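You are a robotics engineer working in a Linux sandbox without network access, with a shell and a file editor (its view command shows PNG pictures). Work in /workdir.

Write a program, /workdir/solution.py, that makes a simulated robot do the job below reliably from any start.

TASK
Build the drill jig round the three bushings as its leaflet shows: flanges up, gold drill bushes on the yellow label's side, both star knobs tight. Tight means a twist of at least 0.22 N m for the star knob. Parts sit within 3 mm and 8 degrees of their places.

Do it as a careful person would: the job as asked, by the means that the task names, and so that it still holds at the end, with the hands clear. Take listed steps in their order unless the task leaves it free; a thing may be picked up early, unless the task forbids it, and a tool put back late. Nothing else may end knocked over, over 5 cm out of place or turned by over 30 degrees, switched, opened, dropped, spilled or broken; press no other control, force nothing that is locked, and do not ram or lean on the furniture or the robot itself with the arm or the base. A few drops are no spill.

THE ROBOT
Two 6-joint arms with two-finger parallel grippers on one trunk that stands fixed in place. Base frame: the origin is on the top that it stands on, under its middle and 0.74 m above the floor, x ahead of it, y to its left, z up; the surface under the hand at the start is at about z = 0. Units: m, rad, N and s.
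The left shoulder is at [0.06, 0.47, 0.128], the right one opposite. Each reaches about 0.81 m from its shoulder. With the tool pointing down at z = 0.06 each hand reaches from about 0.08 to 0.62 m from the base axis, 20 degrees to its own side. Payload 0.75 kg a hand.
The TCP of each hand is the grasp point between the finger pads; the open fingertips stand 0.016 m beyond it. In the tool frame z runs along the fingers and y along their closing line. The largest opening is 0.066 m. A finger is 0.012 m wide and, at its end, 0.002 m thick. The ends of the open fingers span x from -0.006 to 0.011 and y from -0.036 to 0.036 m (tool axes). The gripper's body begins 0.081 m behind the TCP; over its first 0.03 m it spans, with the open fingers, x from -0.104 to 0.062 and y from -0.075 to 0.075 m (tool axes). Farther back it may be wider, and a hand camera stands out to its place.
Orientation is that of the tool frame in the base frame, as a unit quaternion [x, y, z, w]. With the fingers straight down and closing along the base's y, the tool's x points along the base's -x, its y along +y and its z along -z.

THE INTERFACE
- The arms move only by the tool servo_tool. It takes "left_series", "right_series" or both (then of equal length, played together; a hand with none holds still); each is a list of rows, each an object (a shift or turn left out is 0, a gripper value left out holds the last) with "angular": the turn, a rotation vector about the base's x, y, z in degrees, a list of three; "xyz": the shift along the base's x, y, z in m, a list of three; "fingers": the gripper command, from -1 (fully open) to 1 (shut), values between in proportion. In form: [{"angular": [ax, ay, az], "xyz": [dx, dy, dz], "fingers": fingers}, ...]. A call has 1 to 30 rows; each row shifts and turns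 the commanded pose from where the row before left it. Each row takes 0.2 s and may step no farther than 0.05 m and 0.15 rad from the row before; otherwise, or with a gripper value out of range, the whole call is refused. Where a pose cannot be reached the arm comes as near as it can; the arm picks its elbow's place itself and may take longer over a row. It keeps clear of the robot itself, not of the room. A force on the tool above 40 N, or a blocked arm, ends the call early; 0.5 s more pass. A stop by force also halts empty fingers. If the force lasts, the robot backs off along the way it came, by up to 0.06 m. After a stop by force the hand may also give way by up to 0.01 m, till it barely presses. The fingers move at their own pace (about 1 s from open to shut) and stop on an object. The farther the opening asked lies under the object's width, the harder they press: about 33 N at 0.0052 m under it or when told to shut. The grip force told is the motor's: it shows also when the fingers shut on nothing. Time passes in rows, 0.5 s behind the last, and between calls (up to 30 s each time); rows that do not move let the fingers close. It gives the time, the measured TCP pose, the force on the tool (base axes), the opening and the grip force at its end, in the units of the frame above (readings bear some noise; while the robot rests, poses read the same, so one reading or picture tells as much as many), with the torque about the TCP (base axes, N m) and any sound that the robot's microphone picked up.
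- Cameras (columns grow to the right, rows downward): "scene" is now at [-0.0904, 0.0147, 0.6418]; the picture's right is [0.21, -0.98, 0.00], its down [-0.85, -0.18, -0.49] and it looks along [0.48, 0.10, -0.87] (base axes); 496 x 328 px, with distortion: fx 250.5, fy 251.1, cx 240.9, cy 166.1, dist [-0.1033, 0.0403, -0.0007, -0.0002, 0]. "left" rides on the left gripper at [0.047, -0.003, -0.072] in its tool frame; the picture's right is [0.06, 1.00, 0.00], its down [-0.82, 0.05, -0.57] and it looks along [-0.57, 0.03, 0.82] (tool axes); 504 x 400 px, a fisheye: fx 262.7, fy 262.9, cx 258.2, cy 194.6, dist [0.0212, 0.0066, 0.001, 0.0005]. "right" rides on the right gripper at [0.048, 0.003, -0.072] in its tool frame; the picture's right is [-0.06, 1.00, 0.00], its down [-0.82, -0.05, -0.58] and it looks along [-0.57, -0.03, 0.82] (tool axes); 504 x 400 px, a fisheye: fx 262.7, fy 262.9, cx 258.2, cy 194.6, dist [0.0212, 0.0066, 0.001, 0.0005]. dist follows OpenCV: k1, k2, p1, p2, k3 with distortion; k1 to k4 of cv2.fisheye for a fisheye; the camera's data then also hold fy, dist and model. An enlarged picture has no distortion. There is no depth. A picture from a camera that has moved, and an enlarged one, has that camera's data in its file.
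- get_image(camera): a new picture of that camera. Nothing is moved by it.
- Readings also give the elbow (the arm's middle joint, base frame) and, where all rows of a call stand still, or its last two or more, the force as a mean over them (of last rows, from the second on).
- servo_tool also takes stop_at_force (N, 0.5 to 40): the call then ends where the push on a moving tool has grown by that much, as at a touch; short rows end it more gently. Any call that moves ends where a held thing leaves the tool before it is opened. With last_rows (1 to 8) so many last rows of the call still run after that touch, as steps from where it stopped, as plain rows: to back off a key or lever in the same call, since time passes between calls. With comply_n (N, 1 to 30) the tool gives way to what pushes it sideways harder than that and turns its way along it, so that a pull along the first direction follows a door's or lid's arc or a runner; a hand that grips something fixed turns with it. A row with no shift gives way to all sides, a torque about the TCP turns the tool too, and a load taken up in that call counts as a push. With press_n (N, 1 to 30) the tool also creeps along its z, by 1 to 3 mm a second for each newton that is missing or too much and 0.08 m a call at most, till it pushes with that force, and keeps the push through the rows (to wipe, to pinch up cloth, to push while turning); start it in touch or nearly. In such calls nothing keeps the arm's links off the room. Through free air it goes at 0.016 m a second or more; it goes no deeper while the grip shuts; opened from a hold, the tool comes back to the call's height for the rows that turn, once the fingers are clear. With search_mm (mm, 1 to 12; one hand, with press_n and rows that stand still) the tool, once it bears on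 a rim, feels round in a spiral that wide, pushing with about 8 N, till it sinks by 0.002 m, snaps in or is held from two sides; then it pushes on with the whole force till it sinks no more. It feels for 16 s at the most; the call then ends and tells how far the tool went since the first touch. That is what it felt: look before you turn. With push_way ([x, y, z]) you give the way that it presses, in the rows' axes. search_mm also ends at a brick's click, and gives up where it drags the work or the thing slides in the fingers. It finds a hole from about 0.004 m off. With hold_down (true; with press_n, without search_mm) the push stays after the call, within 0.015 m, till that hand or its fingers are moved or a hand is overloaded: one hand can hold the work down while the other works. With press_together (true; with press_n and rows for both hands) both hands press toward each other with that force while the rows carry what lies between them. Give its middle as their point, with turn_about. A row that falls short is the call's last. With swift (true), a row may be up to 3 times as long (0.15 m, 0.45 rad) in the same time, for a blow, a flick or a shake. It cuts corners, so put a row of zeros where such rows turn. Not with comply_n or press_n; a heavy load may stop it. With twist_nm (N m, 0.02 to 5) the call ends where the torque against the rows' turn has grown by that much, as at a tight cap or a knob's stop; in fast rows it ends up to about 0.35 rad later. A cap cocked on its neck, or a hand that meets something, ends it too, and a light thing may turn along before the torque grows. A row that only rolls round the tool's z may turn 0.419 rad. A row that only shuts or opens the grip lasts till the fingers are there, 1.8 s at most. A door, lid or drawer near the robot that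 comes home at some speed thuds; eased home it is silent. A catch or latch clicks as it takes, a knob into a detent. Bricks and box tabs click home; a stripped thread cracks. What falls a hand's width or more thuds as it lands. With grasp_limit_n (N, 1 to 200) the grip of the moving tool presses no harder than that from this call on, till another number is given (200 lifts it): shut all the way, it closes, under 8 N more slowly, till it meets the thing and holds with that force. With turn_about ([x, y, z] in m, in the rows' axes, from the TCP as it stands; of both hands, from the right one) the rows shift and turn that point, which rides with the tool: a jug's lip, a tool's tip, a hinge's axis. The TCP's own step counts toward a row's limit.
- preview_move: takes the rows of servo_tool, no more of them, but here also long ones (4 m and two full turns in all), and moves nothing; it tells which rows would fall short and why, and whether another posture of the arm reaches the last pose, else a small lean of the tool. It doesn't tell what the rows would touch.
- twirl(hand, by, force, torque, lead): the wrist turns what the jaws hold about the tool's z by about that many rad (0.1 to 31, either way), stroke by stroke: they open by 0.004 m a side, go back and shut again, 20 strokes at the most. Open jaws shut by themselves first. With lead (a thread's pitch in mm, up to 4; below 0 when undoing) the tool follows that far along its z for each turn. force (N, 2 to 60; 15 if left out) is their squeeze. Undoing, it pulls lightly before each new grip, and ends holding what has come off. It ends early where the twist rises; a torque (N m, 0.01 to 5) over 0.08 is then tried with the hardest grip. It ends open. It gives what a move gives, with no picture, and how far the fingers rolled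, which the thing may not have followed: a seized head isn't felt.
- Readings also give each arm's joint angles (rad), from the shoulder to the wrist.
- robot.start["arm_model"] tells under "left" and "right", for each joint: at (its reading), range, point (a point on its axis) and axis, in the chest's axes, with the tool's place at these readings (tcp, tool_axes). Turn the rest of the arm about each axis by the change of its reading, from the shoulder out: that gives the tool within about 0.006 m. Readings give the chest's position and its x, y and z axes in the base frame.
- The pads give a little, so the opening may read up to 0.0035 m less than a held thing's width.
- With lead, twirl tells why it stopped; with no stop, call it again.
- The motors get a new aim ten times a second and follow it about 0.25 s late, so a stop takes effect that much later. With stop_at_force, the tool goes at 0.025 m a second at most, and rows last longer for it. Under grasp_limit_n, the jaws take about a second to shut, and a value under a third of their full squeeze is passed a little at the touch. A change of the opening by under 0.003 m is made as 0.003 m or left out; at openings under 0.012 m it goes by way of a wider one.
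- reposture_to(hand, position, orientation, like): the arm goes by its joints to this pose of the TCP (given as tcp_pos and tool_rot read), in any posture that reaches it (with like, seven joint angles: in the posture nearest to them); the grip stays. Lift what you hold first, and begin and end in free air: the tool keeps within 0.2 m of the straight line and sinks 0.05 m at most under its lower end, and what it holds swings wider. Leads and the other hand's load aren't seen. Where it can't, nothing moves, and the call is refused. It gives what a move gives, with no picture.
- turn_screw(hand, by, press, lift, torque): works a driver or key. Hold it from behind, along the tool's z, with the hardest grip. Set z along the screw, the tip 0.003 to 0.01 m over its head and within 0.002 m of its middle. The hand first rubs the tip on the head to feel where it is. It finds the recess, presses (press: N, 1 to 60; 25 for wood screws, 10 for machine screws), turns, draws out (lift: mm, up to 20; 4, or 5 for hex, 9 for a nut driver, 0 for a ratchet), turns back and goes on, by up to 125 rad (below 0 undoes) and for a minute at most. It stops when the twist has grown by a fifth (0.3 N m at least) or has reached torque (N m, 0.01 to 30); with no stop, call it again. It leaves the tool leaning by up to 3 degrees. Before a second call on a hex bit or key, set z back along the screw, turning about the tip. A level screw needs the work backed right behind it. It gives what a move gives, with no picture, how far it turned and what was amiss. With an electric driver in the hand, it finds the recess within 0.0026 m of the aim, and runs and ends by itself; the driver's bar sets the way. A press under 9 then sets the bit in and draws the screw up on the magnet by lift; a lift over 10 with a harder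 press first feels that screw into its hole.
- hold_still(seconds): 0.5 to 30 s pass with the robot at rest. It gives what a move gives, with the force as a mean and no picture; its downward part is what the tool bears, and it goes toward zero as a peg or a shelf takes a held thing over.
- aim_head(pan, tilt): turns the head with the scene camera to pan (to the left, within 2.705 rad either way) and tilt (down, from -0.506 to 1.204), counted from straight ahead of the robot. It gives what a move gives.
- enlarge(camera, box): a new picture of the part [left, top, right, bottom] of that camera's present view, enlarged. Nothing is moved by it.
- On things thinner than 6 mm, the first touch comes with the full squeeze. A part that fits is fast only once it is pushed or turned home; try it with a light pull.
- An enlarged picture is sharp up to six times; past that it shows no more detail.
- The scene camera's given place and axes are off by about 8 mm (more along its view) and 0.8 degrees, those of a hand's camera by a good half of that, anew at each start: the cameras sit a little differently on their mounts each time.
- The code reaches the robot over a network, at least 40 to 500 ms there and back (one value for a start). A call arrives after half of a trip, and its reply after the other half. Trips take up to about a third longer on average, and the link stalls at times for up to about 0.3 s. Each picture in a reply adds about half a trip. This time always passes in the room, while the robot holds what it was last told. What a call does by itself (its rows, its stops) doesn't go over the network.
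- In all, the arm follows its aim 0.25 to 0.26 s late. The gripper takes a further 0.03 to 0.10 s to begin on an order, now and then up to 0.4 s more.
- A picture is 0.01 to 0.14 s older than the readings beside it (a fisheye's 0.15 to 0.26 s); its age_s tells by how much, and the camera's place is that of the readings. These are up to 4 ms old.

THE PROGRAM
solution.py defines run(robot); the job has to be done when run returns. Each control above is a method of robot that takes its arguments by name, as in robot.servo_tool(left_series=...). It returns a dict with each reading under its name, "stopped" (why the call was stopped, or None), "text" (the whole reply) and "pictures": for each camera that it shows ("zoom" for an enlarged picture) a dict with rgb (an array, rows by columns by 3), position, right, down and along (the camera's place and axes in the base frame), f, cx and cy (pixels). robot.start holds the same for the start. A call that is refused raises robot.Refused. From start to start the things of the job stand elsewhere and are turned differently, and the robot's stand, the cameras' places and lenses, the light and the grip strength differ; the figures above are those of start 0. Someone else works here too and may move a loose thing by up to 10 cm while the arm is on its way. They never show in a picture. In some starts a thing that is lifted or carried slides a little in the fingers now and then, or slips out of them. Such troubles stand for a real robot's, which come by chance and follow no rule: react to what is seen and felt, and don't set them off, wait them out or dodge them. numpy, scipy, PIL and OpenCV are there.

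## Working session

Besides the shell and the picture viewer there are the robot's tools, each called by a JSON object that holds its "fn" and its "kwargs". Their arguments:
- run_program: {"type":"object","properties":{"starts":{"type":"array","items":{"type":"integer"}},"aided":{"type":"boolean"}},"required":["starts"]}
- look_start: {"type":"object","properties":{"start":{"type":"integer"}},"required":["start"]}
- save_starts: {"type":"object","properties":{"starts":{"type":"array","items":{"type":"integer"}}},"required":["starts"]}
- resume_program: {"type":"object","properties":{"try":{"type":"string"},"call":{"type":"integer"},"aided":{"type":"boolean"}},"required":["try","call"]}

Start 0 reads:
clock: 0.0
left_tcp_pos: [0.3324, 0.1232, 0.218]
left_tool_rot: [0.001, 1.0, 0.005, -0.004]
left_force: [-0.1, -0.4, 0.3]
left_ft_torque: [-0.04, -0.01, -0.05]
left_width: 0.066
left_finger_force: 0.1
left_joint angles: [0.906, 0.297, 0.0, 1.208, 0.002, 1.653, 0.902]
left_elbow: [0.1489, 0.3562, 0.398]
right_tcp_pos: [0.2761, -0.0903, 0.2717]
right_tool_rot: [-0.001, 1.0, -0.006, -0.004]
right_force: [1.1, 0.2, 0.4]
right_ft_torque: [0.03, 0.03, 0.01]
right_width: 0.066
right_finger_force: 0.0
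right_joint angles: [1.054, 0.314, 0.0, 0.998, 0.0, 1.843, 1.051]
right_elbow: [0.134, -0.34, 0.3949]
chest position: [0.0001, 0.0, 0.1279]
chest axes: [[1.0, -0.0002, 0.0], [0.0002, 1.0, 0.0], [0.0, 0.0, 1.0]]
head pan, tilt: [0.208, 1.058]
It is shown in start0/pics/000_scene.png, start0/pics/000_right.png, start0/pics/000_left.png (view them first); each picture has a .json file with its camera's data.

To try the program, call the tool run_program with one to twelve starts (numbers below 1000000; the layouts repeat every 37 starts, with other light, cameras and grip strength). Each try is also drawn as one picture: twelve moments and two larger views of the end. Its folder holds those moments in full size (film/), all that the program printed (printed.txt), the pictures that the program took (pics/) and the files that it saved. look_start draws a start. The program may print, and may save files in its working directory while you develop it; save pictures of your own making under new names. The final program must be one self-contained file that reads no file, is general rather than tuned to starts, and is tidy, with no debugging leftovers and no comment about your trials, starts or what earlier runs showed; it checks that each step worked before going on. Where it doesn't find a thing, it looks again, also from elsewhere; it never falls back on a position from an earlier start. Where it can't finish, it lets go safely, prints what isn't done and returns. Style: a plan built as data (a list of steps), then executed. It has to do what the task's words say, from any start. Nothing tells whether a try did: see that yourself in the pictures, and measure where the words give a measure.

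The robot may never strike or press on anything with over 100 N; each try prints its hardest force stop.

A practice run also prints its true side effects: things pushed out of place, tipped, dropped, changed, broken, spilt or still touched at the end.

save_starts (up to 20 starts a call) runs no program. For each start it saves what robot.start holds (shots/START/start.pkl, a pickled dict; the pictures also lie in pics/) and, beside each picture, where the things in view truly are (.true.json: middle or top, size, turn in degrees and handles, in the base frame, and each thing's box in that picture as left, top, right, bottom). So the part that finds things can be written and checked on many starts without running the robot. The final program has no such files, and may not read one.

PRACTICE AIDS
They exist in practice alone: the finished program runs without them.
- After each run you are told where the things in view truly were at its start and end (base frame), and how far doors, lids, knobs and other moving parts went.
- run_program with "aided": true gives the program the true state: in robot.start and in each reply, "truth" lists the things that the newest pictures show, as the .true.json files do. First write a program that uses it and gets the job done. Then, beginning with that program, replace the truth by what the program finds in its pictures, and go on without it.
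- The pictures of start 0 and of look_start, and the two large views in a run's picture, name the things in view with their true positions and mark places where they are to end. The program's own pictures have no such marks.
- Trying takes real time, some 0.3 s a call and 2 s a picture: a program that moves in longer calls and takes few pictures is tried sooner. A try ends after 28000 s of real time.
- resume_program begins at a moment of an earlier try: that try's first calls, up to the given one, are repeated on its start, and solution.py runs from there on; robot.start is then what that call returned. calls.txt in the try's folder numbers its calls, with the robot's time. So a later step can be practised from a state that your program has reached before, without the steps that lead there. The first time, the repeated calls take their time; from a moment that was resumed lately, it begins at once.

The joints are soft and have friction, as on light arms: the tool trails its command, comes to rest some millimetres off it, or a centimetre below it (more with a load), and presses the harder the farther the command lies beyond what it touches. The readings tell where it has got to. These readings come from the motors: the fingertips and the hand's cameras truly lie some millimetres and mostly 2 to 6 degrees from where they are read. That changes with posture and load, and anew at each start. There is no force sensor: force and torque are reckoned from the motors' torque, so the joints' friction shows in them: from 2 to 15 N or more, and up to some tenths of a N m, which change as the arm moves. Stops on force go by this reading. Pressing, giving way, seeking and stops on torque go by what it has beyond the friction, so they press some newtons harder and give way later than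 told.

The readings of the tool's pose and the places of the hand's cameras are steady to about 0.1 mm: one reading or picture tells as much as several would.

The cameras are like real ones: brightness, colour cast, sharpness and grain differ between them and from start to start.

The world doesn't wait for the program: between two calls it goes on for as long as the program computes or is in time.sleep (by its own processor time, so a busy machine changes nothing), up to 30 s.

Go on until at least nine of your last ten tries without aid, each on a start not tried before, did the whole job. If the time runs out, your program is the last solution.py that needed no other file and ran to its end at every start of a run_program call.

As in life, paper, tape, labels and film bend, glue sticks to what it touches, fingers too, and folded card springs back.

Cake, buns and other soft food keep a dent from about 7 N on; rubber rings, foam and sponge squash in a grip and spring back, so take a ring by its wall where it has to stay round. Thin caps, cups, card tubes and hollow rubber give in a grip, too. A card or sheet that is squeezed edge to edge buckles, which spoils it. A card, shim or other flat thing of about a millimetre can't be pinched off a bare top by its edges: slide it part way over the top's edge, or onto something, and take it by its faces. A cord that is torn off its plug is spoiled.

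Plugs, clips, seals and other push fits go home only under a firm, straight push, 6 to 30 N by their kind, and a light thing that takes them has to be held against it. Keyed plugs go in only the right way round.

```bash
cd /workdir; ls -laR . | head -50; cat start0/pics/*.json; nproc; free -g; python3 -c "import cv2, numpy, scipy; print(cv2.__version__, numpy.__version__, scipy.__version__)"
```

```text
.:
total 16
drwxr-xr-x  4 agent agent 4096 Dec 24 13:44 .
drwxr-xr-x 22 root  root  4096 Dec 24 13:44 ..
drwxr-xr-x  2 agent agent 4096 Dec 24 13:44 pics
drwxr-xr-x  3 agent agent 4096 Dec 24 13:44 start0

./pics:
total 8
drwxr-xr-x 2 agent agent 4096 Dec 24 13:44 .
drwxr-xr-x 4 agent agent 4096 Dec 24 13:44 ..

./start0:
total 12
drwxr-xr-x 3 agent agent 4096 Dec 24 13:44 .
drwxr-xr-x 4 agent agent 4096 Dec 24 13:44 ..
drwxr-xr-x 2 agent agent 4096 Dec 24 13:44 pics

./start0/pics:
total 872
drwxr-xr-x 2 agent agent   4096 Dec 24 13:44 .
drwxr-xr-x 3 agent agent   4096 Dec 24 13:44 ..
-rw-r--r-- 1 agent agent    270 Jan  1  1970 000_left.json
-rw-r--r-- 1 agent agent 271856 Jan  1  1970 000_left.png
-rw-r--r-- 1 agent agent    273 Jan  1  1970 000_right.json
-rw-r--r-- 1 agent agent 316778 Jan  1  1970 000_right.png
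-rw-r--r-- 1 agent agent    279 Jan  1  1970 000_scene.json
-rw-r--r-- 1 agent agent 275318 Jan  1  1970 000_scene.png
{"position": [0.2854, 0.1195, 0.2909], "right": [-0.0579, 0.9983, 0.0123], "down": [0.822, 0.0407, 0.568], "along": [0.5666, 0.0431, -0.8229], "f": 262.7, "cx": 258.2, "cy": 194.6, "fy": 262.9, "dist": [0.0212, 0.0066, 0.001, 0.0005], "model": "fisheye", "age_s": 0.182}{"position": [0.228, -0.0873, 0.343], "right": [0.0579, 0.9982, -0.0116], "down": [0.8205, -0.0409, 0.5701], "along": [0.5687, -0.0425, -0.8215], "f": 262.7, "cx": 258.2, "cy": 194.6, "fy": 262.9, "dist": [0.0212, 0.0066, 0.001, 0.0005], "model": "fisheye", "age_s": 0.165}{"position": [-0.0904, 0.0147, 0.6418], "right": [0.2065, -0.9784, 0.0], "down": [-0.8522, -0.1798, -0.4914], "along": [0.4808, 0.1015, -0.8709], "f": 250.5, "cx": 240.9, "cy": 166.1, "fy": 251.1, "dist": [-0.1033, 0.0403, -0.0007, -0.0002, 0], "model": "radial", "age_s": 0.018}2
               total        used        free      shared  buff/cache   available
Mem:               3           0           3           0           0           3
Swap:              0           0           0
4.12.0 2.3.5 1.16.1
```

View /workdir/start0/pics/000_scene.png

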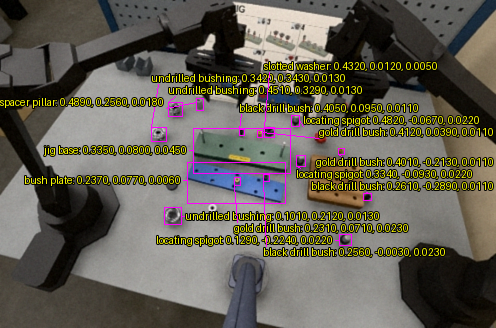

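View /workdir/start0/pics/000_right.png

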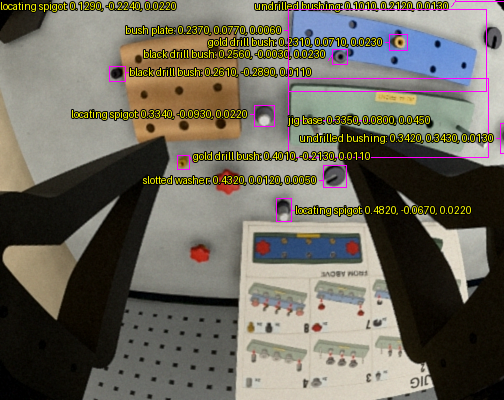

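View /workdir/start0/pics/000_left.png

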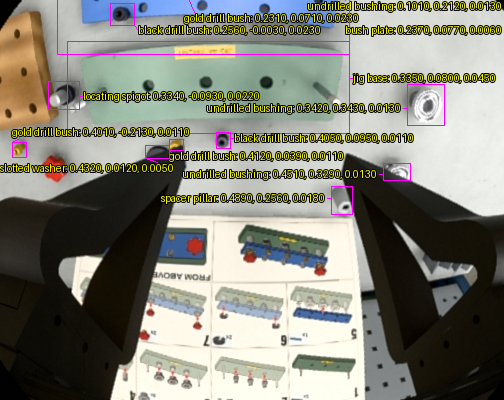

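{"fn": "save_starts", "kwargs": {"starts": [0,1,2,3,4,5,6,7,8,9,10,11,12,13,14,15,16,17,18,19]}}

```text
shots/0: start.pkl, pics/000_scene.true.json, pics/000_right.true.json, pics/000_left.true.json
shots/1: start.pkl, pics/000_scene.true.json, pics/000_right.true.json, pics/000_left.true.json
shots/2: start.pkl, pics/000_scene.true.json, pics/000_right.true.json, pics/000_left.true.json
shots/3: start.pkl, pics/000_scene.true.json, pics/000_right.true.json, pics/000_left.true.json
shots/4: start.pkl, pics/000_scene.true.json, pics/000_right.true.json, pics/000_left.true.json
shots/5: start.pkl, pics/000_scene.true.json, pics/000_right.true.json, pics/000_left.true.json
shots/6: start.pkl, pics/000_scene.true.json, pics/000_right.true.json, pics/000_left.true.json
shots/7: start.pkl, pics/000_scene.true.json, pics/000_right.true.json, pics/000_left.true.json
shots/8: start.pkl, pics/000_scene.true.json, pics/000_right.true.json, pics/000_left.true.json
shots/9: start.pkl, pics/000_scene.true.json, pics/000_right.true.json, pics/000_left.true.json
shots/10: start.pkl, pics/000_scene.true.json, pics/000_right.true.json, pics/000_left.true.json
shots/11: start.pkl, pics/000_scene.true.json, pics/000_right.true.json, pics/000_left.true.json
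shots/12: start.pkl, pics/000_scene.true.json, pics/000_right.true.json, pics/000_left.true.json
shots/13: start.pkl, pics/000_scene.true.json, pics/000_right.true.json, pics/000_left.true.json
shots/14: start.pkl, pics/000_scene.true.json, pics/000_right.true.json, pics/000_left.true.json
shots/15: start.pkl, pics/000_scene.true.json, pics/000_right.true.json, pics/000_left.true.json
shots/16: start.pkl, pics/000_scene.true.json, pics/000_right.true.json, pics/000_left.true.json
shots/17: start.pkl, pics/000_scene.true.json, pics/000_right.true.json, pics/000_left.true.json
shots/18: start.pkl, pics/000_scene.true.json, pics/000_right.true.json, pics/000_left.true.json
shots/19: start.pkl, pics/000_scene.true.json, pics/000_right.true.json, pics/000_left.true.json
```

{"fn": "look_start", "kwargs": {"start": 1}}

```text
clock: 0.0
left_tcp_pos: [0.3406, 0.0977, 0.2498]
left_tool_rot: [0.001, 1.0, 0.005, -0.003]
left_force: [-0.4, 0.1, -0.3]
left_ft_torque: [-0.01, 0.01, 0.03]
left_width: 0.0661
left_finger_force: 0.0
left_joint angles: [0.925, 0.424, 0.0, 0.902, 0.0, 1.829, 0.923]
left_elbow: [0.1669, 0.3278, 0.3771]
right_tcp_pos: [0.3274, -0.1352, 0.2598]
right_tool_rot: [0.0, 1.0, -0.005, -0.003]
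right_force: [0.4, 0.4, 0.0]
right_ft_torque: [0.01, 0.0, 0.01]
right_width: 0.0661
right_finger_force: 0.0
right_joint angles: [0.897, 0.267, 0.0, 1.11, 0.0, 1.778, 0.895]
right_elbow: [0.1449, -0.3631, 0.402]
chest position: [-0.0002, 0.0001, 0.1281]
chest axes: [[1.0, -0.0002, 0.0], [0.0002, 1.0, 0.0], [0.0, 0.0, 1.0]]
head pan, tilt: [0.185, 1.134]
pictures: runs/002_start1/pics/000_scene.png, runs/002_start1/pics/000_right.png, runs/002_start1/pics/000_left.png
```

```bash
cd /workdir; ls -R shots/0 runs; cat shots/0/pics/000_scene.true.json; echo; python3 -c "
import pickle
d=pickle.load(open('shots/0/start.pkl','rb'))
for k,v in d.items():
    if k=='pictures':
        for c,p in v.items(): print(c,{a:(b if a!='rgb' else b.shape) for a,b in p.items()})
    else: print(k,':',v)
"
```

```text
runs:
002_start1

runs/002_start1:
pics

runs/002_start1/pics:
000_left.json
000_left.png
000_right.json
000_right.png
000_scene.json
000_scene.png

shots/0:
pics
start.pkl

shots/0/pics:
000_left.json
000_left.png
000_left.true.json
000_right.json
000_right.png
000_right.true.json
000_scene.json
000_scene.png
000_scene.true.json
{"time_s": 0.0, "things": [{"name": "jig base", "centre": [0.335, 0.08, 0.045], "size": [0.28, 0.08, 0.09], "yaw": -90.0, "tilt": 0, "foot_top_z": [0.0, 0.09], "box": [193, 128, 290, 173]}, {"name": "locating spigot", "centre": [0.482, -0.067, 0.022], "size": [0.024, 0.024, 0.044], "yaw": -71.0, "tilt": 0, "foot_top_z": [0.0, 0.044], "box": [291, 115, 299, 126]}, {"name": "undrilled bushing", "centre": [0.101, 0.212, 0.013], "size": [0.044, 0.044, 0.026], "yaw": -152.0, "tilt": 0, "foot_top_z": [0.0, 0.026], "box": [164, 207, 181, 224]}, {"name": "gold drill bush", "centre": [0.401, -0.213, 0.011], "size": [0.015, 0.015, 0.021], "yaw": -147.0, "tilt":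 0, "foot_top_z": [0.0, 0.021], "box": [338, 148, 344, 154]}, {"name": "black drill bush", "centre": [0.405, 0.095, 0.011], "size": [0.015, 0.015, 0.021], "yaw": 27.0, "tilt": 0, "foot_top_z": [0.0, 0.021], "box": [239, 129, 244, 135]}, {"name": "locating spigot", "centre": [0.129, -0.224, 0.022], "size": [0.024, 0.024, 0.044], "yaw": 64.0, "tilt": 0, "foot_top_z": [0.0, 0.044], "box": [339, 234, 351, 245]}, {"name": "undrilled bushing", "centre": [0.451, 0.329, 0.013], "size": [0.044, 0.044, 0.026], "yaw": 155.0, "tilt": 0, "foot_top_z": [0.0, 0.026], "box": [168, 102, 182, 116]}, {"name": "gold drill bush", "centre": [0.231, 0.071, 0.023], "size": [0.015, 0.015, 0.021], "yaw": -71.0, "tilt": 0, "foot_top_z": [0.012, 0.033], "box": [234, 177, 240, 185]}, {"name": "black drill bush", "centre": [0.261, -0.289, 0.011], "size": [0.015, 0.015, 0.021], "yaw": -100.0, "tilt": 0, "foot_top_z": [0.0, 0.021], "box": [363, 193, 371, 200]}, {"name": "locating spigot", "centre": [0.334, -0.093, 0.022], "size": [0.024, 0.024, 0.044], "yaw": -45.0, "tilt": 0, "foot_top_z": [0.0, 0.044], "box": [296, 155, 305, 166]}, {"name": "undrilled bushing", "centre": [0.342, 0.343, 0.013], "size": [0.044, 0.044, 0.026], "yaw": -154.0, "tilt": 0, "foot_top_z": [0.0, 0.026], "box": [151, 127, 166, 141]}, {"name": "gold drill bush", "centre": [0.412, 0.039, 0.011], "size": [0.015, 0.015, 0.021], "yaw": 133.0, "tilt": 0, "foot_top_z": [0.0, 0.021], "box": [257, 130, 262, 137]}, {"name": "black drill bush", "centre": [0.256, -0.003, 0.023], "size": [0.015, 0.015, 0.021], "yaw": 153.0, "tilt": 0, "foot_top_z": [0.012, 0.033], "box": [263, 174, 269, 181]}, {"name": "bush plate", "centre": [0.237, 0.077, 0.006], "size": [0.27, 0.056, 0.012], "yaw": -93.0, "tilt": 0, "foot_top_z": [0.0, 0.012], "box": [187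, 162, 285, 203]}, {"name": "spacer pillar", "centre": [0.489, 0.256, 0.018], "size": [0.022, 0.022, 0.036], "yaw": 70.0, "tilt": 0, "foot_top_z": [0.0, 0.037], "box": [196, 98, 203, 110]}, {"name": "slotted washer", "centre": [0.432, 0.012, 0.005], "size": [0.034, 0.033, 0.009], "yaw": 34.0, "tilt": 0, "foot_top_z": [0.0, 0.009], "box": [264, 127, 274, 137]}]}
stopped : None
text : clock: 0.0
left_tcp_pos: [0.3324, 0.1232, 0.218]
left_tool_rot: [0.001, 1.0, 0.005, -0.004]
left_force: [-0.1, -0.4, 0.3]
left_ft_torque: [-0.04, -0.01, -0.05]
left_width: 0.066
left_finger_force: 0.1
left_joint angles: [0.906, 0.297, 0.0, 1.208, 0.002, 1.653, 0.902]
left_elbow: [0.1489, 0.3562, 0.398]
right_tcp_pos: [0.2761, -0.0903, 0.2717]
right_tool_rot: [-0.001, 1.0, -0.006, -0.004]
right_force: [1.1, 0.2, 0.4]
right_ft_torque: [0.03, 0.03, 0.01]
right_width: 0.066
right_finger_force: 0.0
right_joint angles: [1.054, 0.314, 0.0, 0.998, 0.0, 1.843, 1.051]
right_elbow: [0.134, -0.34, 0.3949]
chest position: [0.0001, 0.0, 0.1279]
chest axes: [[1.0, -0.0002, 0.0], [0.0002, 1.0, 0.0], [0.0, 0.0, 1.0]]
head pan, tilt: [0.208, 1.058]
clock : 0.0
left_tcp_pos : [0.3324, 0.1232, 0.218]
left_tool_rot : [0.001, 1.0, 0.005, -0.004]
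left_force : [-0.1, -0.4, 0.3]
left_ft_torque : [-0.04, -0.01, -0.05]
left_width : 0.066
left_finger_force : 0.1
left_joint angles : [0.906, 0.297, 0.0, 1.208, 0.002, 1.653, 0.902]
left_elbow : [0.1489, 0.3562, 0.398]
right_tcp_pos : [0.2761, -0.0903, 0.2717]
right_tool_rot : [-0.001, 1.0, -0.006, -0.004]
right_force : [1.1, 0.2, 0.4]
right_ft_torque : [0.03, 0.03, 0.01]
right_width : 0.066
right_finger_force : 0.0
right_joint angles : [1.054, 0.314, 0.0, 0.998, 0.0, 1.843, 1.051]
right_elbow : [0.134, -0.34, 0.3949]
chest position : [0.0001, 0.0, 0.1279]
chest axes : [[1.0, -0.0002, 0.0], [0.0002, 1.0, 0.0], [0.0, 0.0, 1.0]]
head pan, tilt : [0.208, 1.058]
scene {'position': array([-0.0904,  0.0147,  0.6418]), 'right': array([ 0.2065, -0.9784,  0.    ]), 'down': array([-0.8522, -0.1798, -0.4914]), 'along': array([ 0.4808,  0.1015, -0.8709]), 'f': 250.5, 'cx': 240.9, 'cy': 166.1, 'fy': 251.1, 'dist': array([-0.1033,  0.0403, -0.0007, -0.0002,  0.    ]), 'model': 'radial', 'age_s': 0.018, 'rgb': (328, 496, 3)}
right {'position': array([ 0.228 , -0.0873,  0.343 ]), 'right': array([ 0.0579,  0.9982, -0.0116]), 'down': array([ 0.8205, -0.0409,  0.5701]), 'along': array([ 0.5687, -0.0425, -0.8215]), 'f': 262.7, 'cx': 258.2, 'cy': 194.6, 'fy': 262.9, 'dist': array([0.0212, 0.0066, 0.001 , 0.0005]), 'model': 'fisheye', 'age_s': 0.165, 'rgb': (400, 504, 3)}
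left {'position': array([0.2854, 0.1195, 0.2909]), 'right': array([-0.0579,  0.9983,  0.0123]), 'down': array([0.822 , 0.0407, 0.568 ]), 'along': array([ 0.5666,  0.0431, -0.8229]), 'f': 262.7, 'cx': 258.2, 'cy': 194.6, 'fy': 262.9, 'dist': array([0.0212, 0.0066, 0.001 , 0.0005]), 'model': 'fisheye', 'age_s': 0.182, 'rgb': (400, 504, 3)}
arm_model : {'left': {'at': [0.90495, 0.29618, 0.0, 1.20777, 0.00087, 1.65213, 0.90251], 'range': [[-3.05433, 3.05433], [-1.81514, 1.22173], [0.0, 0.0], [0.03491, 3.10669], [-3.05433, 3.05433], [-1.8326, 2.19911], [-3.05433, 3.05433]], 'point': [[0.06, 0.47, -0.048], [0.06, 0.47, 0.0], [0.06, 0.47, 0.0], [0.1493, 0.3563, 0.2696], [0.2725, 0.1994, 0.2829], [0.3342, 0.1209, 0.2896], [0.3331, 0.1221, 0.1849]], 'axis': [[0.0, 0.0, -1.0], [0.7864, 0.6177, 0.0], [0.0, 0.0, 0.0], [0.7864, 0.6177, 0.0], [-0.6163, 0.7847, -0.0667], [0.7865, 0.6176, -0.0009], [0.0098, -0.0109, 0.9999]], 'slides': [False, False, False, False, False, False, False], 'tcp': [0.3323, 0.1231, 0.0899], 'tool_axes': [[-1.0, 0.0017, 0.009], [0.0018, 0.9999, 0.0109], [-0.009, 0.0109, -0.9999]]}, 'right': {'at': [1.054, 0.31468, 0.0, 0.9985, 0.00017, 1.84237, 1.05139], 'range': [[-3.05433, 3.05433], [-1.81514, 1.22173], [0.0, 0.0], [0.03491, 3.10669], [-3.05433, 3.05433], [-1.8326, 2.19911], [-3.05433, 3.05433]], 'point': [[0.06, -0.47, -0.048], [0.06, -0.47, 0.0], [0.06, -0.47, 0.0], [0.1339, -0.3401, 0.2669], [0.2294, -0.1719, 0.3178], [0.2772, -0.0879, 0.3433], [0.2765, -0.0891, 0.2386]], 'axis': [[0.0, 0.0, 1.0], [-0.8694, 0.4941, 0.0], [0.0, 0.0, 0.0], [-0.8694, 0.4941, 0.0], [0.4778, 0.8407, 0.2548], [-0.8694, 0.4941, 0.0001], [-0.007, -0.012, -0.9999]], 'slides': [False, False, False, False, False, False, False], 'tcp': [0.2759, -0.0902, 0.1436], 'tool_axes': [[-1.0,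 -0.0018, 0.0062], [-0.0018, 0.9999, -0.012], [-0.0062, -0.012, -0.9999]]}}
```

View /workdir/runs/002_start1/pics/000_scene.png

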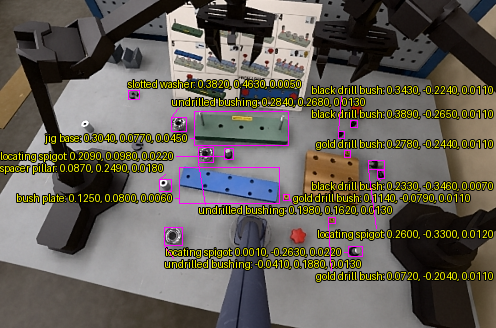

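```bash
cd /workdir; cat > solution.py <<'E'
import numpy as np
def run(robot):
    print(robot.start.get('truth'))
    r=robot.enlarge(camera='scene', box=[160,0,330,112])
    print(r['text']); print({k:(v if k!='rgb' else v.shape) for k,v in r['pictures']['zoom'].items()})
    r=robot.enlarge(camera='scene', box=[160,100,330,212])
    r=robot.enlarge(camera='scene', box=[280,100,450,260])
    r=robot.enlarge(camera='left', box=[60,180,400,400])
    print(r['text']); print({k:(v if k!='rgb' else v.shape) for k,v in r['pictures']['zoom'].items()})
    r=robot.enlarge(camera='left', box=[200,50,284,116])
    print(r['text']); print({k:(v if k!='rgb' else v.shape) for k,v in r['pictures']['zoom'].items()})
    r=robot.enlarge(camera='left', box=[0,0,504,400])
    print(r['text']); print({k:(v if k!='rgb' else v.shape) for k,v in r['pictures']['zoom'].items()})
    rows=[{'xyz':[-0.02,0.03,0]}]*6
    rr=[{'xyz':[-0.02,-0.03,0]}]*6
    r=robot.servo_tool(left_series=rows,right_series=rr)
    print(r['text']); print(r.keys()); print(r['pictures'].keys())
    r=robot.aim_head(pan=0.1,tilt=0.8)
    print(r['text']); print(r['pictures'].keys())
    r=robot.get_image(camera='scene')
    print(r['text'])
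    r=robot.enlarge(camera='scene', box=[160,50,330,190])
    r=robot.enlarge(camera='scene', box=[160,50,245,120])
    r=robot.enlarge(camera='scene', box=[245,50,330,120])
    r=robot.enlarge(camera='scene', box=[160,110,245,180])
    r=robot.enlarge(camera='scene', box=[245,110,330,180])
E
python3 -c "
from PIL import Image
ims=[Image.open(f'shots/{i}/pics/000_scene.png') for i in range(12)]
W=Image.new('RGB',(496*3,328*4))
for i,m in enumerate(ims): W.paste(m,(496*(i%3),328*(i//3)))
W.save('m.png')"
```

```text
(no output)
```

{"fn": "run_program", "kwargs": {"starts": [1], "aided": true}}

```text
start 1: the program ran to its end; ended at 6 s after 14 calls; force stops 0; side effects: none; picture: runs/003_start1/film.png
truly, at the start (base frame, m): jig base middle [0.304, 0.077, 0.045], turned 97.0 degrees; locating spigot middle [0.001, -0.263, 0.022], turned 162.0 degrees; undrilled bushing middle [0.284, 0.268, 0.013], turned -77.0 degrees; gold drill bush middle [0.278, -0.244, 0.011], turned -15.0 degrees; black drill bush middle [0.233, -0.346, 0.007], turned 105.0 degrees; locating spigot middle [0.209, 0.098, 0.022], turned -94.0 degrees; undrilled bushing middle [0.198, 0.162, 0.013], turned 177.0 degrees; gold drill bush middle [0.114, -0.079, 0.011], turned -32.0 degrees; black drill bush middle [0.389, -0.265, 0.011], turned 156.0 degrees; locating spigot middle [0.26, -0.33, 0.012], turned 6.0 degrees; undrilled bushing middle [-0.041, 0.188, 0.013], turned 135.0 degrees; gold drill bush middle [0.072, -0.204, 0.011], turned -147.0 degrees; black drill bush middle [0.343, -0.224, 0.011], turned -95.0 degrees; bush plate middle [0.125, 0.08, 0.006], turned -90.0 degrees; spacer pillar middle [0.087, 0.249, 0.018], turned 90.0 degrees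; slotted washer middle [0.382, 0.463, 0.005], turned -35.0 degrees
truly, at the end (base frame, m): jig base middle [0.304, 0.077, 0.045], turned 97.0 degrees; locating spigot middle [0.001, -0.263, 0.022], turned 162.0 degrees; undrilled bushing middle [0.284, 0.268, 0.013], turned -77.0 degrees; gold drill bush middle [0.278, -0.244, 0.011], turned -15.0 degrees; black drill bush middle [0.233, -0.346, 0.007], turned 105.0 degrees; locating spigot middle [0.209, 0.098, 0.022], turned -94.0 degrees; undrilled bushing middle [0.198, 0.162, 0.013], turned 177.0 degrees; gold drill bush middle [0.114, -0.079, 0.011], turned -32.0 degrees; black drill bush middle [0.389, -0.265, 0.011], turned 156.0 degrees; locating spigot middle [0.26, -0.33, 0.012], turned 6.0 degrees; gold drill bush middle [0.072, -0.204, 0.011], turned -147.0 degrees; black drill bush middle [0.343, -0.224, 0.011], turned -95.0 degrees; bush plate middle [0.125, 0.08, 0.006], turned -90.0 degrees; spacer pillar middle [0.087, 0.249, 0.018], turned 90.0 degrees; slotted washer middle [0.382, 0.463, 0.005], turned -35.0 degrees; spacer pillar middle [0.225, 0.551, 0.018], turned 37.0 degrees
, 'f': 1408.2, 'cx': 350.8, 'cy': 903.7, 'age_s': 0.215, 'rgb': (504, 504, 3)}
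0.45 times; it has an f, cx and cy of its own
{'position': array([0.2934, 0.095 , 0.323 ]), 'right': array([-0.059 ,  0.9982,  0.0128]), 'down': array([0.8218, 0.0413, 0.5684]), 'along': array([ 0.5667,  0.0441, -0.8227]), 'f': 117.5, 'cx': 251.8, 'cy': 251.8, 'age_s': 0.216, 'rgb': (504, 504, 3)}
clock: 3.0
left_tcp_pos: [0.2222, 0.2752, 0.2534]
left_tool_rot: [0.0, 1.0, 0.004, -0.003]
left_force: [2.5, -4.9, 0.6]
left_ft_torque: [-0.07, -0.1, 0.02]
left_width: 0.0661
left_finger_force: 0.2
left_joint angles: [0.876, -0.339, 0.0, 1.834, 0.0, 1.656, 0.876]
left_elbow: [0.032, 0.5029, 0.4311]
right_tcp_pos: [0.209, -0.3136, 0.2615]
right_tool_rot: [0.0, 1.0, -0.001, -0.001]
right_force: [2.7, 2.2, 1.9]
right_ft_torque: [0.07, -0.15, -0.04]
right_width: 0.0661
right_finger_force: 0.1
right_joint angles: [0.81, -0.464, 0.0, 1.908, 0.0, 1.702, 0.808]
right_elbow: [0.0041, -0.5289, 0.4229]
left joints allow a turn about the tool's z of: [3.84, -2.094]
right joints allow a turn about the tool's z of: [2.094, -3.84]
chest position: [-0.0002, 0.0001, 0.1281]
chest axes: [[1.0, 0.0, 0.0], [0.0, 1.0, 0.0], [0.0, 0.0, 1.0]]
head pan, tilt: [0.185, 1.134]
dict_keys(['stopped', 'text', 'clock', 'left_tcp_pos', 'left_tool_rot', 'left_force', 'left_ft_torque', 'left_width', 'left_finger_force', 'left_joint angles', 'left_elbow', 'right_tcp_pos', 'right_tool_rot', 'right_force', 'right_ft_torque', 'right_width', 'right_finger_force', 'right_joint angles', 'right_elbow', "left joints allow a turn about the tool's z of", "right joints allow a turn about the tool's z of", 'chest position', 'chest axes', 'head pan, tilt', 'truth', 'pictures'])
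dict_keys([])
clock: 4.3
left_tcp_pos: [0.2213, 0.2764, 0.2528]
left_tool_rot: [0.0, 1.0, 0.004, -0.003]
left_force: [3.1, -4.3, 2.5]
left_ft_torque: [-0.06, -0.05, -0.02]
left_width: 0.0661
left_finger_force: 0.1
left_joint angles: [0.876, -0.344, 0.0, 1.841, 0.0, 1.656, 0.874]
left_elbow: [0.0312, 0.5051, 0.431]
right_tcp_pos: [0.2082, -0.3152, 0.261]
right_tool_rot: [0.0, 1.0, -0.003, -0.002]
right_force: [1.8, 2.1, 0.6]
right_ft_torque: [0.08, -0.13, 0.01]
right_width: 0.0661
right_finger_force: 0.1
right_joint angles: [0.808, -0.468, 0.0, 1.911, 0.0, 1.705, 0.808]
right_elbow: [0.003, -0.529, 0.423]
chest position: [-0.0002, 0.0001, 0.1281]
chest axes: [[1.0, 0.0, 0.0], [0.0, 1.0, 0.0], [0.0, 0.0, 1.0]]
head pan, tilt: [0.099, 0.798]
dict_keys([])
taken
```

View /workdir/m.png

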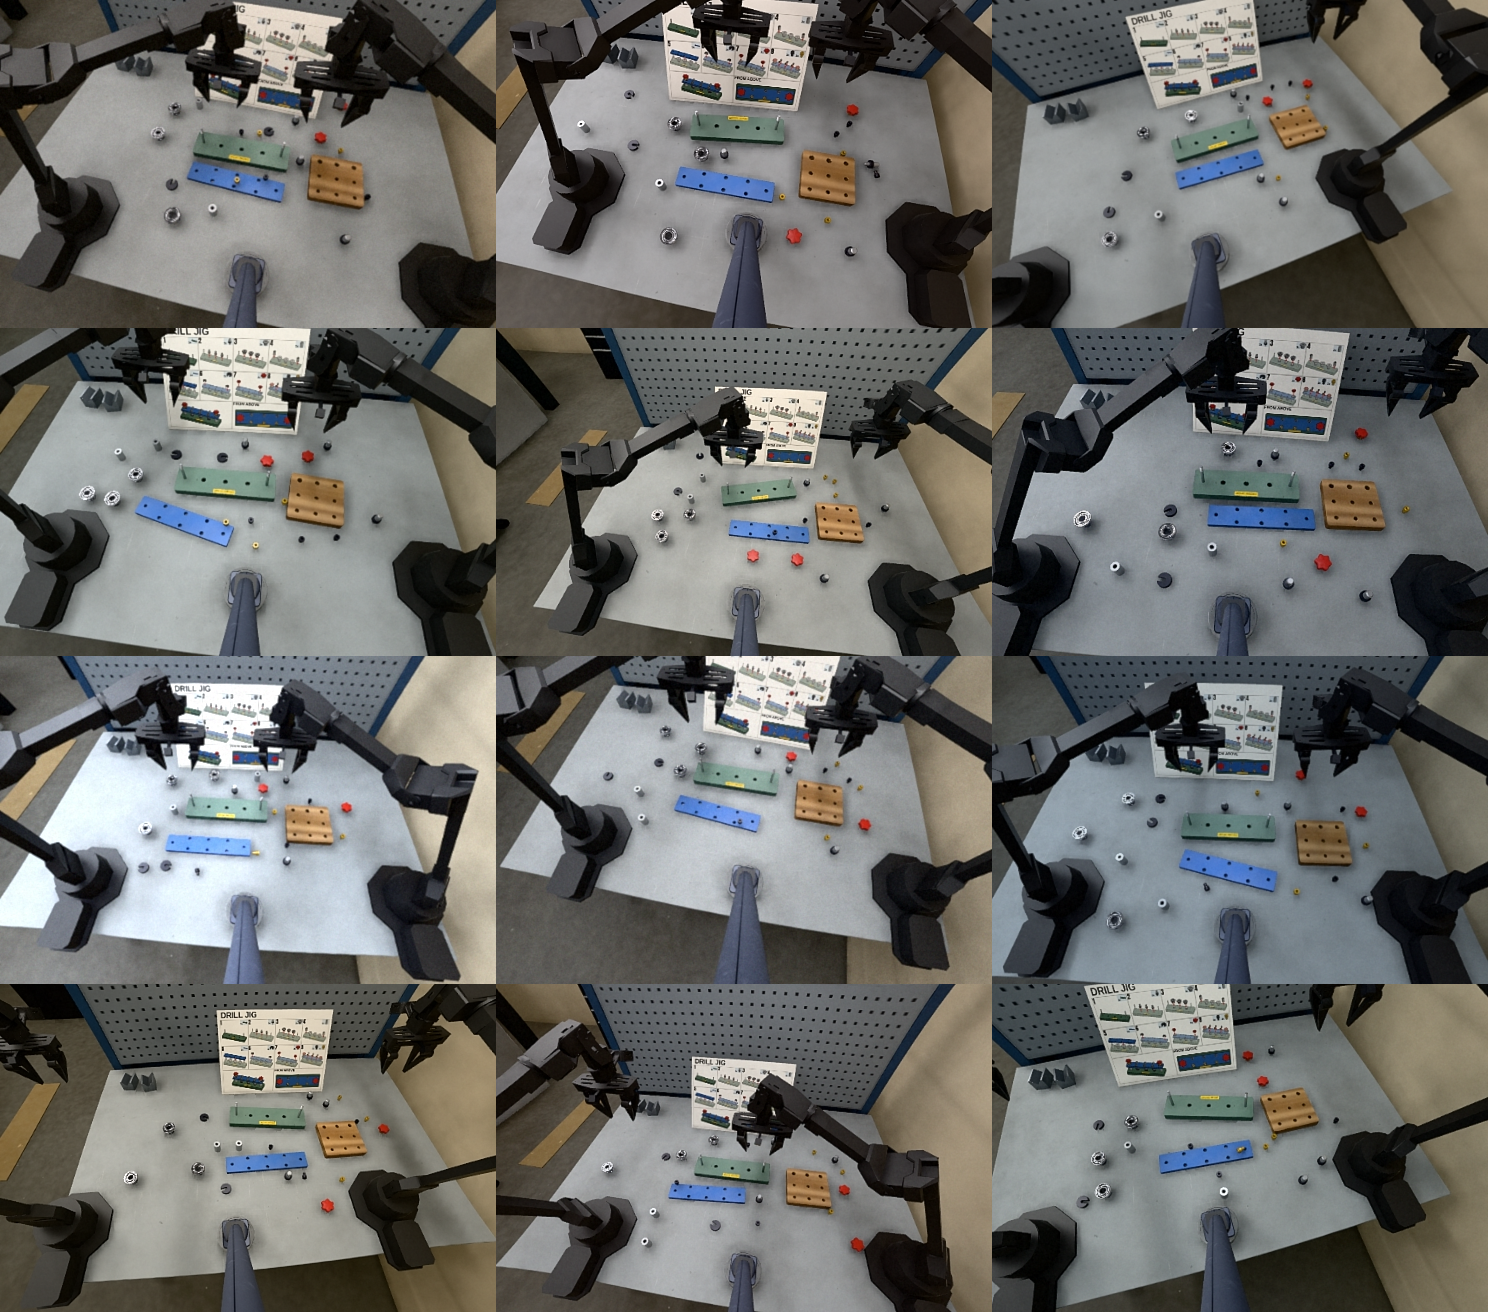

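```bash
cd /workdir; ls runs/003_start1 runs/003_start1/pics; cat runs/003_start1/printed.txt | cut -c1-600 | head -20; cat runs/003_start1/calls.txt; python3 -c "
from PIL import Image
import glob
fs=sorted(glob.glob('runs/003_start1/pics/*zoom*.png'))
print(fs)
ims=[Image.open(f) for f in fs[-4:]]
print([i.size for i in ims])
W=Image.new('RGB',(1008,1008))
for i,m in enumerate(ims): W.paste(m,(504*(i%2),504*(i//2)))
W.save('m.png')"
```

```text
runs/003_start1:
calls.txt
film
film.png
pics
printed.txt
solution.py

runs/003_start1/pics:
000_left.json
000_left.png
000_right.json
000_right.png
000_scene.json
000_scene.png
001_zoom.json
001_zoom.png
002_zoom.json
002_zoom.png
003_zoom.json
003_zoom.png
004_zoom.json
004_zoom.png
005_zoom.json
005_zoom.png
006_zoom.json
006_zoom.png
009_scene.json
009_scene.png
010_zoom.json
010_zoom.png
011_zoom.json
011_zoom.png
012_zoom.json
012_zoom.png
013_zoom.json
013_zoom.png
014_zoom.json
014_zoom.png
[{'name': 'jig base', 'centre': [0.304, 0.077, 0.045], 'size': [0.28, 0.08, 0.09], 'yaw': 97.0, 'tilt': 0, 'foot_top_z': [0.0, 0.09]}, {'name': 'locating spigot', 'centre': [0.001, -0.263, 0.022], 'size': [0.024, 0.024, 0.044], 'yaw': 162.0, 'tilt': 0, 'foot_top_z': [0.0, 0.044]}, {'name': 'undrilled bushing', 'centre': [0.284, 0.268, 0.013], 'size': [0.044, 0.044, 0.026], 'yaw': -77.0, 'tilt': 0, 'foot_top_z': [0.0, 0.026]}, {'name': 'gold drill bush', 'centre': [0.278, -0.244, 0.011], 'size': [0.015, 0.015, 0.021], 'yaw': -15.0, 'tilt': 0, 'foot_top_z': [0.0, 0.021]}, {'name': 'black drill b
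2.70 times; it has an f, cx and cy of its own
{'position': array([-0.096 ,  0.0119,  0.6365]), 'right': array([ 0.1834, -0.983 ,  0.    ]), 'down': array([-0.8909, -0.1662, -0.4226]), 'along': array([ 0.4155,  0.0775, -0.9063]), 'f': 664.8, 'cx': 235.9, 'cy': 470.9, 'age_s': 0.079, 'rgb': (324, 496, 3)}
0.97 times; it has an f, cx and cy of its own
{'position': array([0.2934, 0.095 , 0.3229]), 'right': array([-0.059 ,  0.9982,  0.0128]), 'down': array([0.8218, 0.0413, 0.5683]), 'along': array([ 0.5667,  0.0441, -0.8227]), 'f': 255.7, 'cx': 310.0, 'cy': 99.8, 'age_s': 0.191, 'rgb': (504, 504, 3)}
5.36 times; it has an f, cx and cy of its own
{'position': array([0.2934, 0.095 , 0.323 ]), 'right': array([-0.059 ,  0.9982,  0.0128]), 'down': array([0.8218, 0.0413, 0.5683]), 'along': array([ 0.5667,  0.0441, -0.8227]), 'f': 1408.2, 'cx': 350.8, 'cy': 903.7, 'age_s': 0.215, 'rgb': (504, 504, 3)}
0.45 times; it has an f, cx and cy of its own
{'position': array([0.2934, 0.095 , 0.323 ]), 'right': array([-0.059 ,  0.9982,  0.0128]), 'down': array([0.8218, 0.0413, 0.5684]), 'along': array([ 0.5667,  0.0441, -0.8227]), 'f': 117.5, 'cx': 251.8, 'cy': 251.8, 'age_s': 0.216, 'rgb': (504, 504, 3)}
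clock: 3.0
left_tcp_pos: [0.2222, 0.2752, 0.2534]
left_tool_rot: [0.0, 1.0, 0.004, -0.003]
left_force: [2.5, -4.9, 0.6]
left_ft_torque: [-0.07, -0.1, 0.02]
left_width: 0.0661
left_finger_force: 0.2
left_joint angles: [0.876, -0.339, 0.0, 1.834, 0.0, 1.656, 0.876]
left_elbow: [0.032, 0.5029, 0.4311]
right_tcp_pos: [0.209, -0.3136, 0.2615]
right_tool_rot: [0.0, 1.0, -0.001, -0.001]
1 0.1 s enlarge
2 0.3 s enlarge
3 0.5 s enlarge
4 0.7 s enlarge
5 0.9 s enlarge
6 1.1 s enlarge
7 3.0 s servo_tool
8 4.3 s aim_head
9 4.4 s get_image
10 4.6 s enlarge
11 4.8 s enlarge
12 5.0 s enlarge
13 5.2 s enlarge
14 5.4 s enlarge
['runs/003_start1/pics/001_zoom.png', 'runs/003_start1/pics/002_zoom.png', 'runs/003_start1/pics/003_zoom.png', 'runs/003_start1/pics/004_zoom.png', 'runs/003_start1/pics/005_zoom.png', 'runs/003_start1/pics/006_zoom.png', 'runs/003_start1/pics/010_zoom.png', 'runs/003_start1/pics/011_zoom.png', 'runs/003_start1/pics/012_zoom.png', 'runs/003_start1/pics/013_zoom.png', 'runs/003_start1/pics/014_zoom.png']
[(496, 324), (496, 324), (496, 324), (496, 324)]
```

View /workdir/m.png

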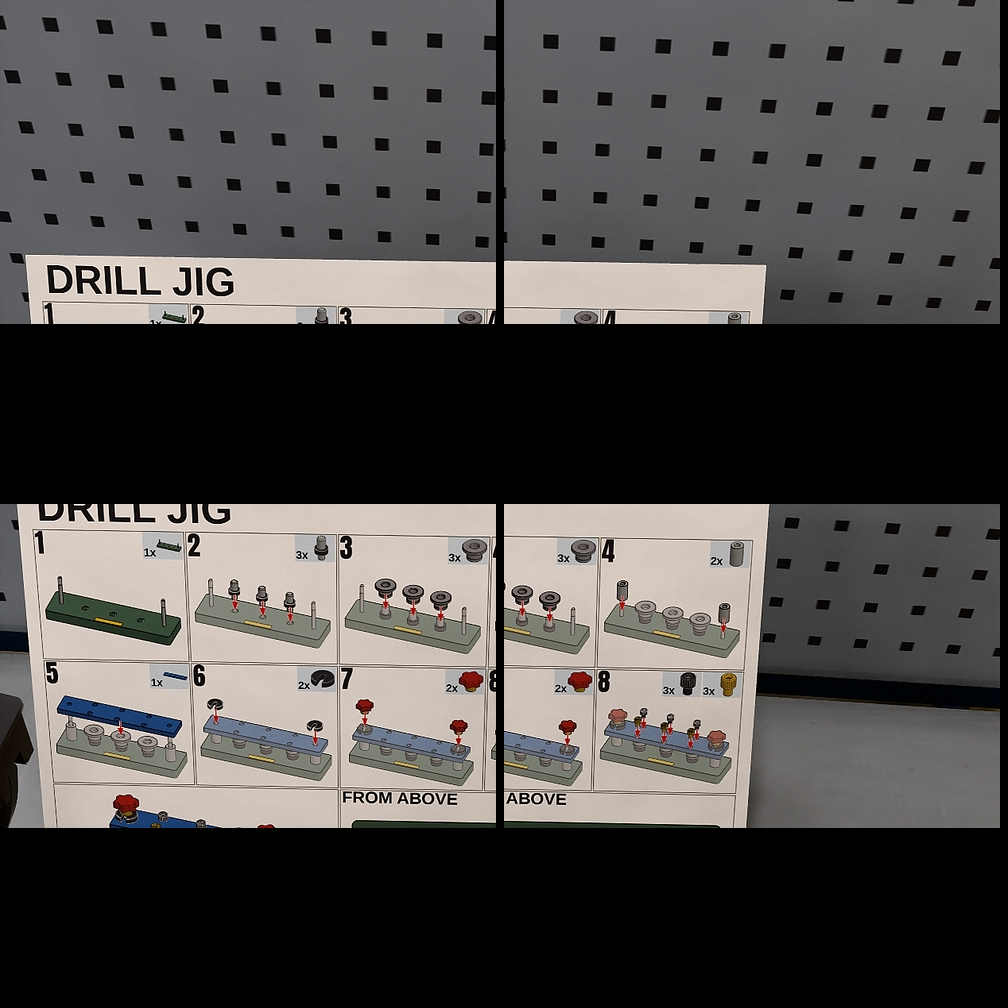

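```bash
cd /workdir; cat > mont.py <<'E'
import sys
from PIL import Image, ImageDraw
def mont(fs, cols=3, out='m.png', scale=1.0, label=True):
    ims=[Image.open(f).convert('RGB') for f in fs]
    if scale!=1: ims=[m.resize((int(m.width*scale),int(m.height*scale)),Image.LANCZOS) for m in ims]
    w=max(m.width for m in ims); h=max(m.height for m in ims)
    W=Image.new('RGB',(w*cols,h*((len(ims)+cols-1)//cols)))
    d=ImageDraw.Draw(W)
    for i,m in enumerate(ims):
        W.paste(m,(w*(i%cols),h*(i//cols)))
        if label: d.text((w*(i%cols)+3,h*(i//cols)+2),fs[i].split('/')[-1],fill=(255,0,255))
    W.save(out)
if __name__=='__main__':
    mont(sys.argv[3:],int(sys.argv[1]),scale=float(sys.argv[2]))
E
python3 mont.py 3 1 runs/003_start1/pics/00[1-6]_zoom.png
```

```text
(no output)
```

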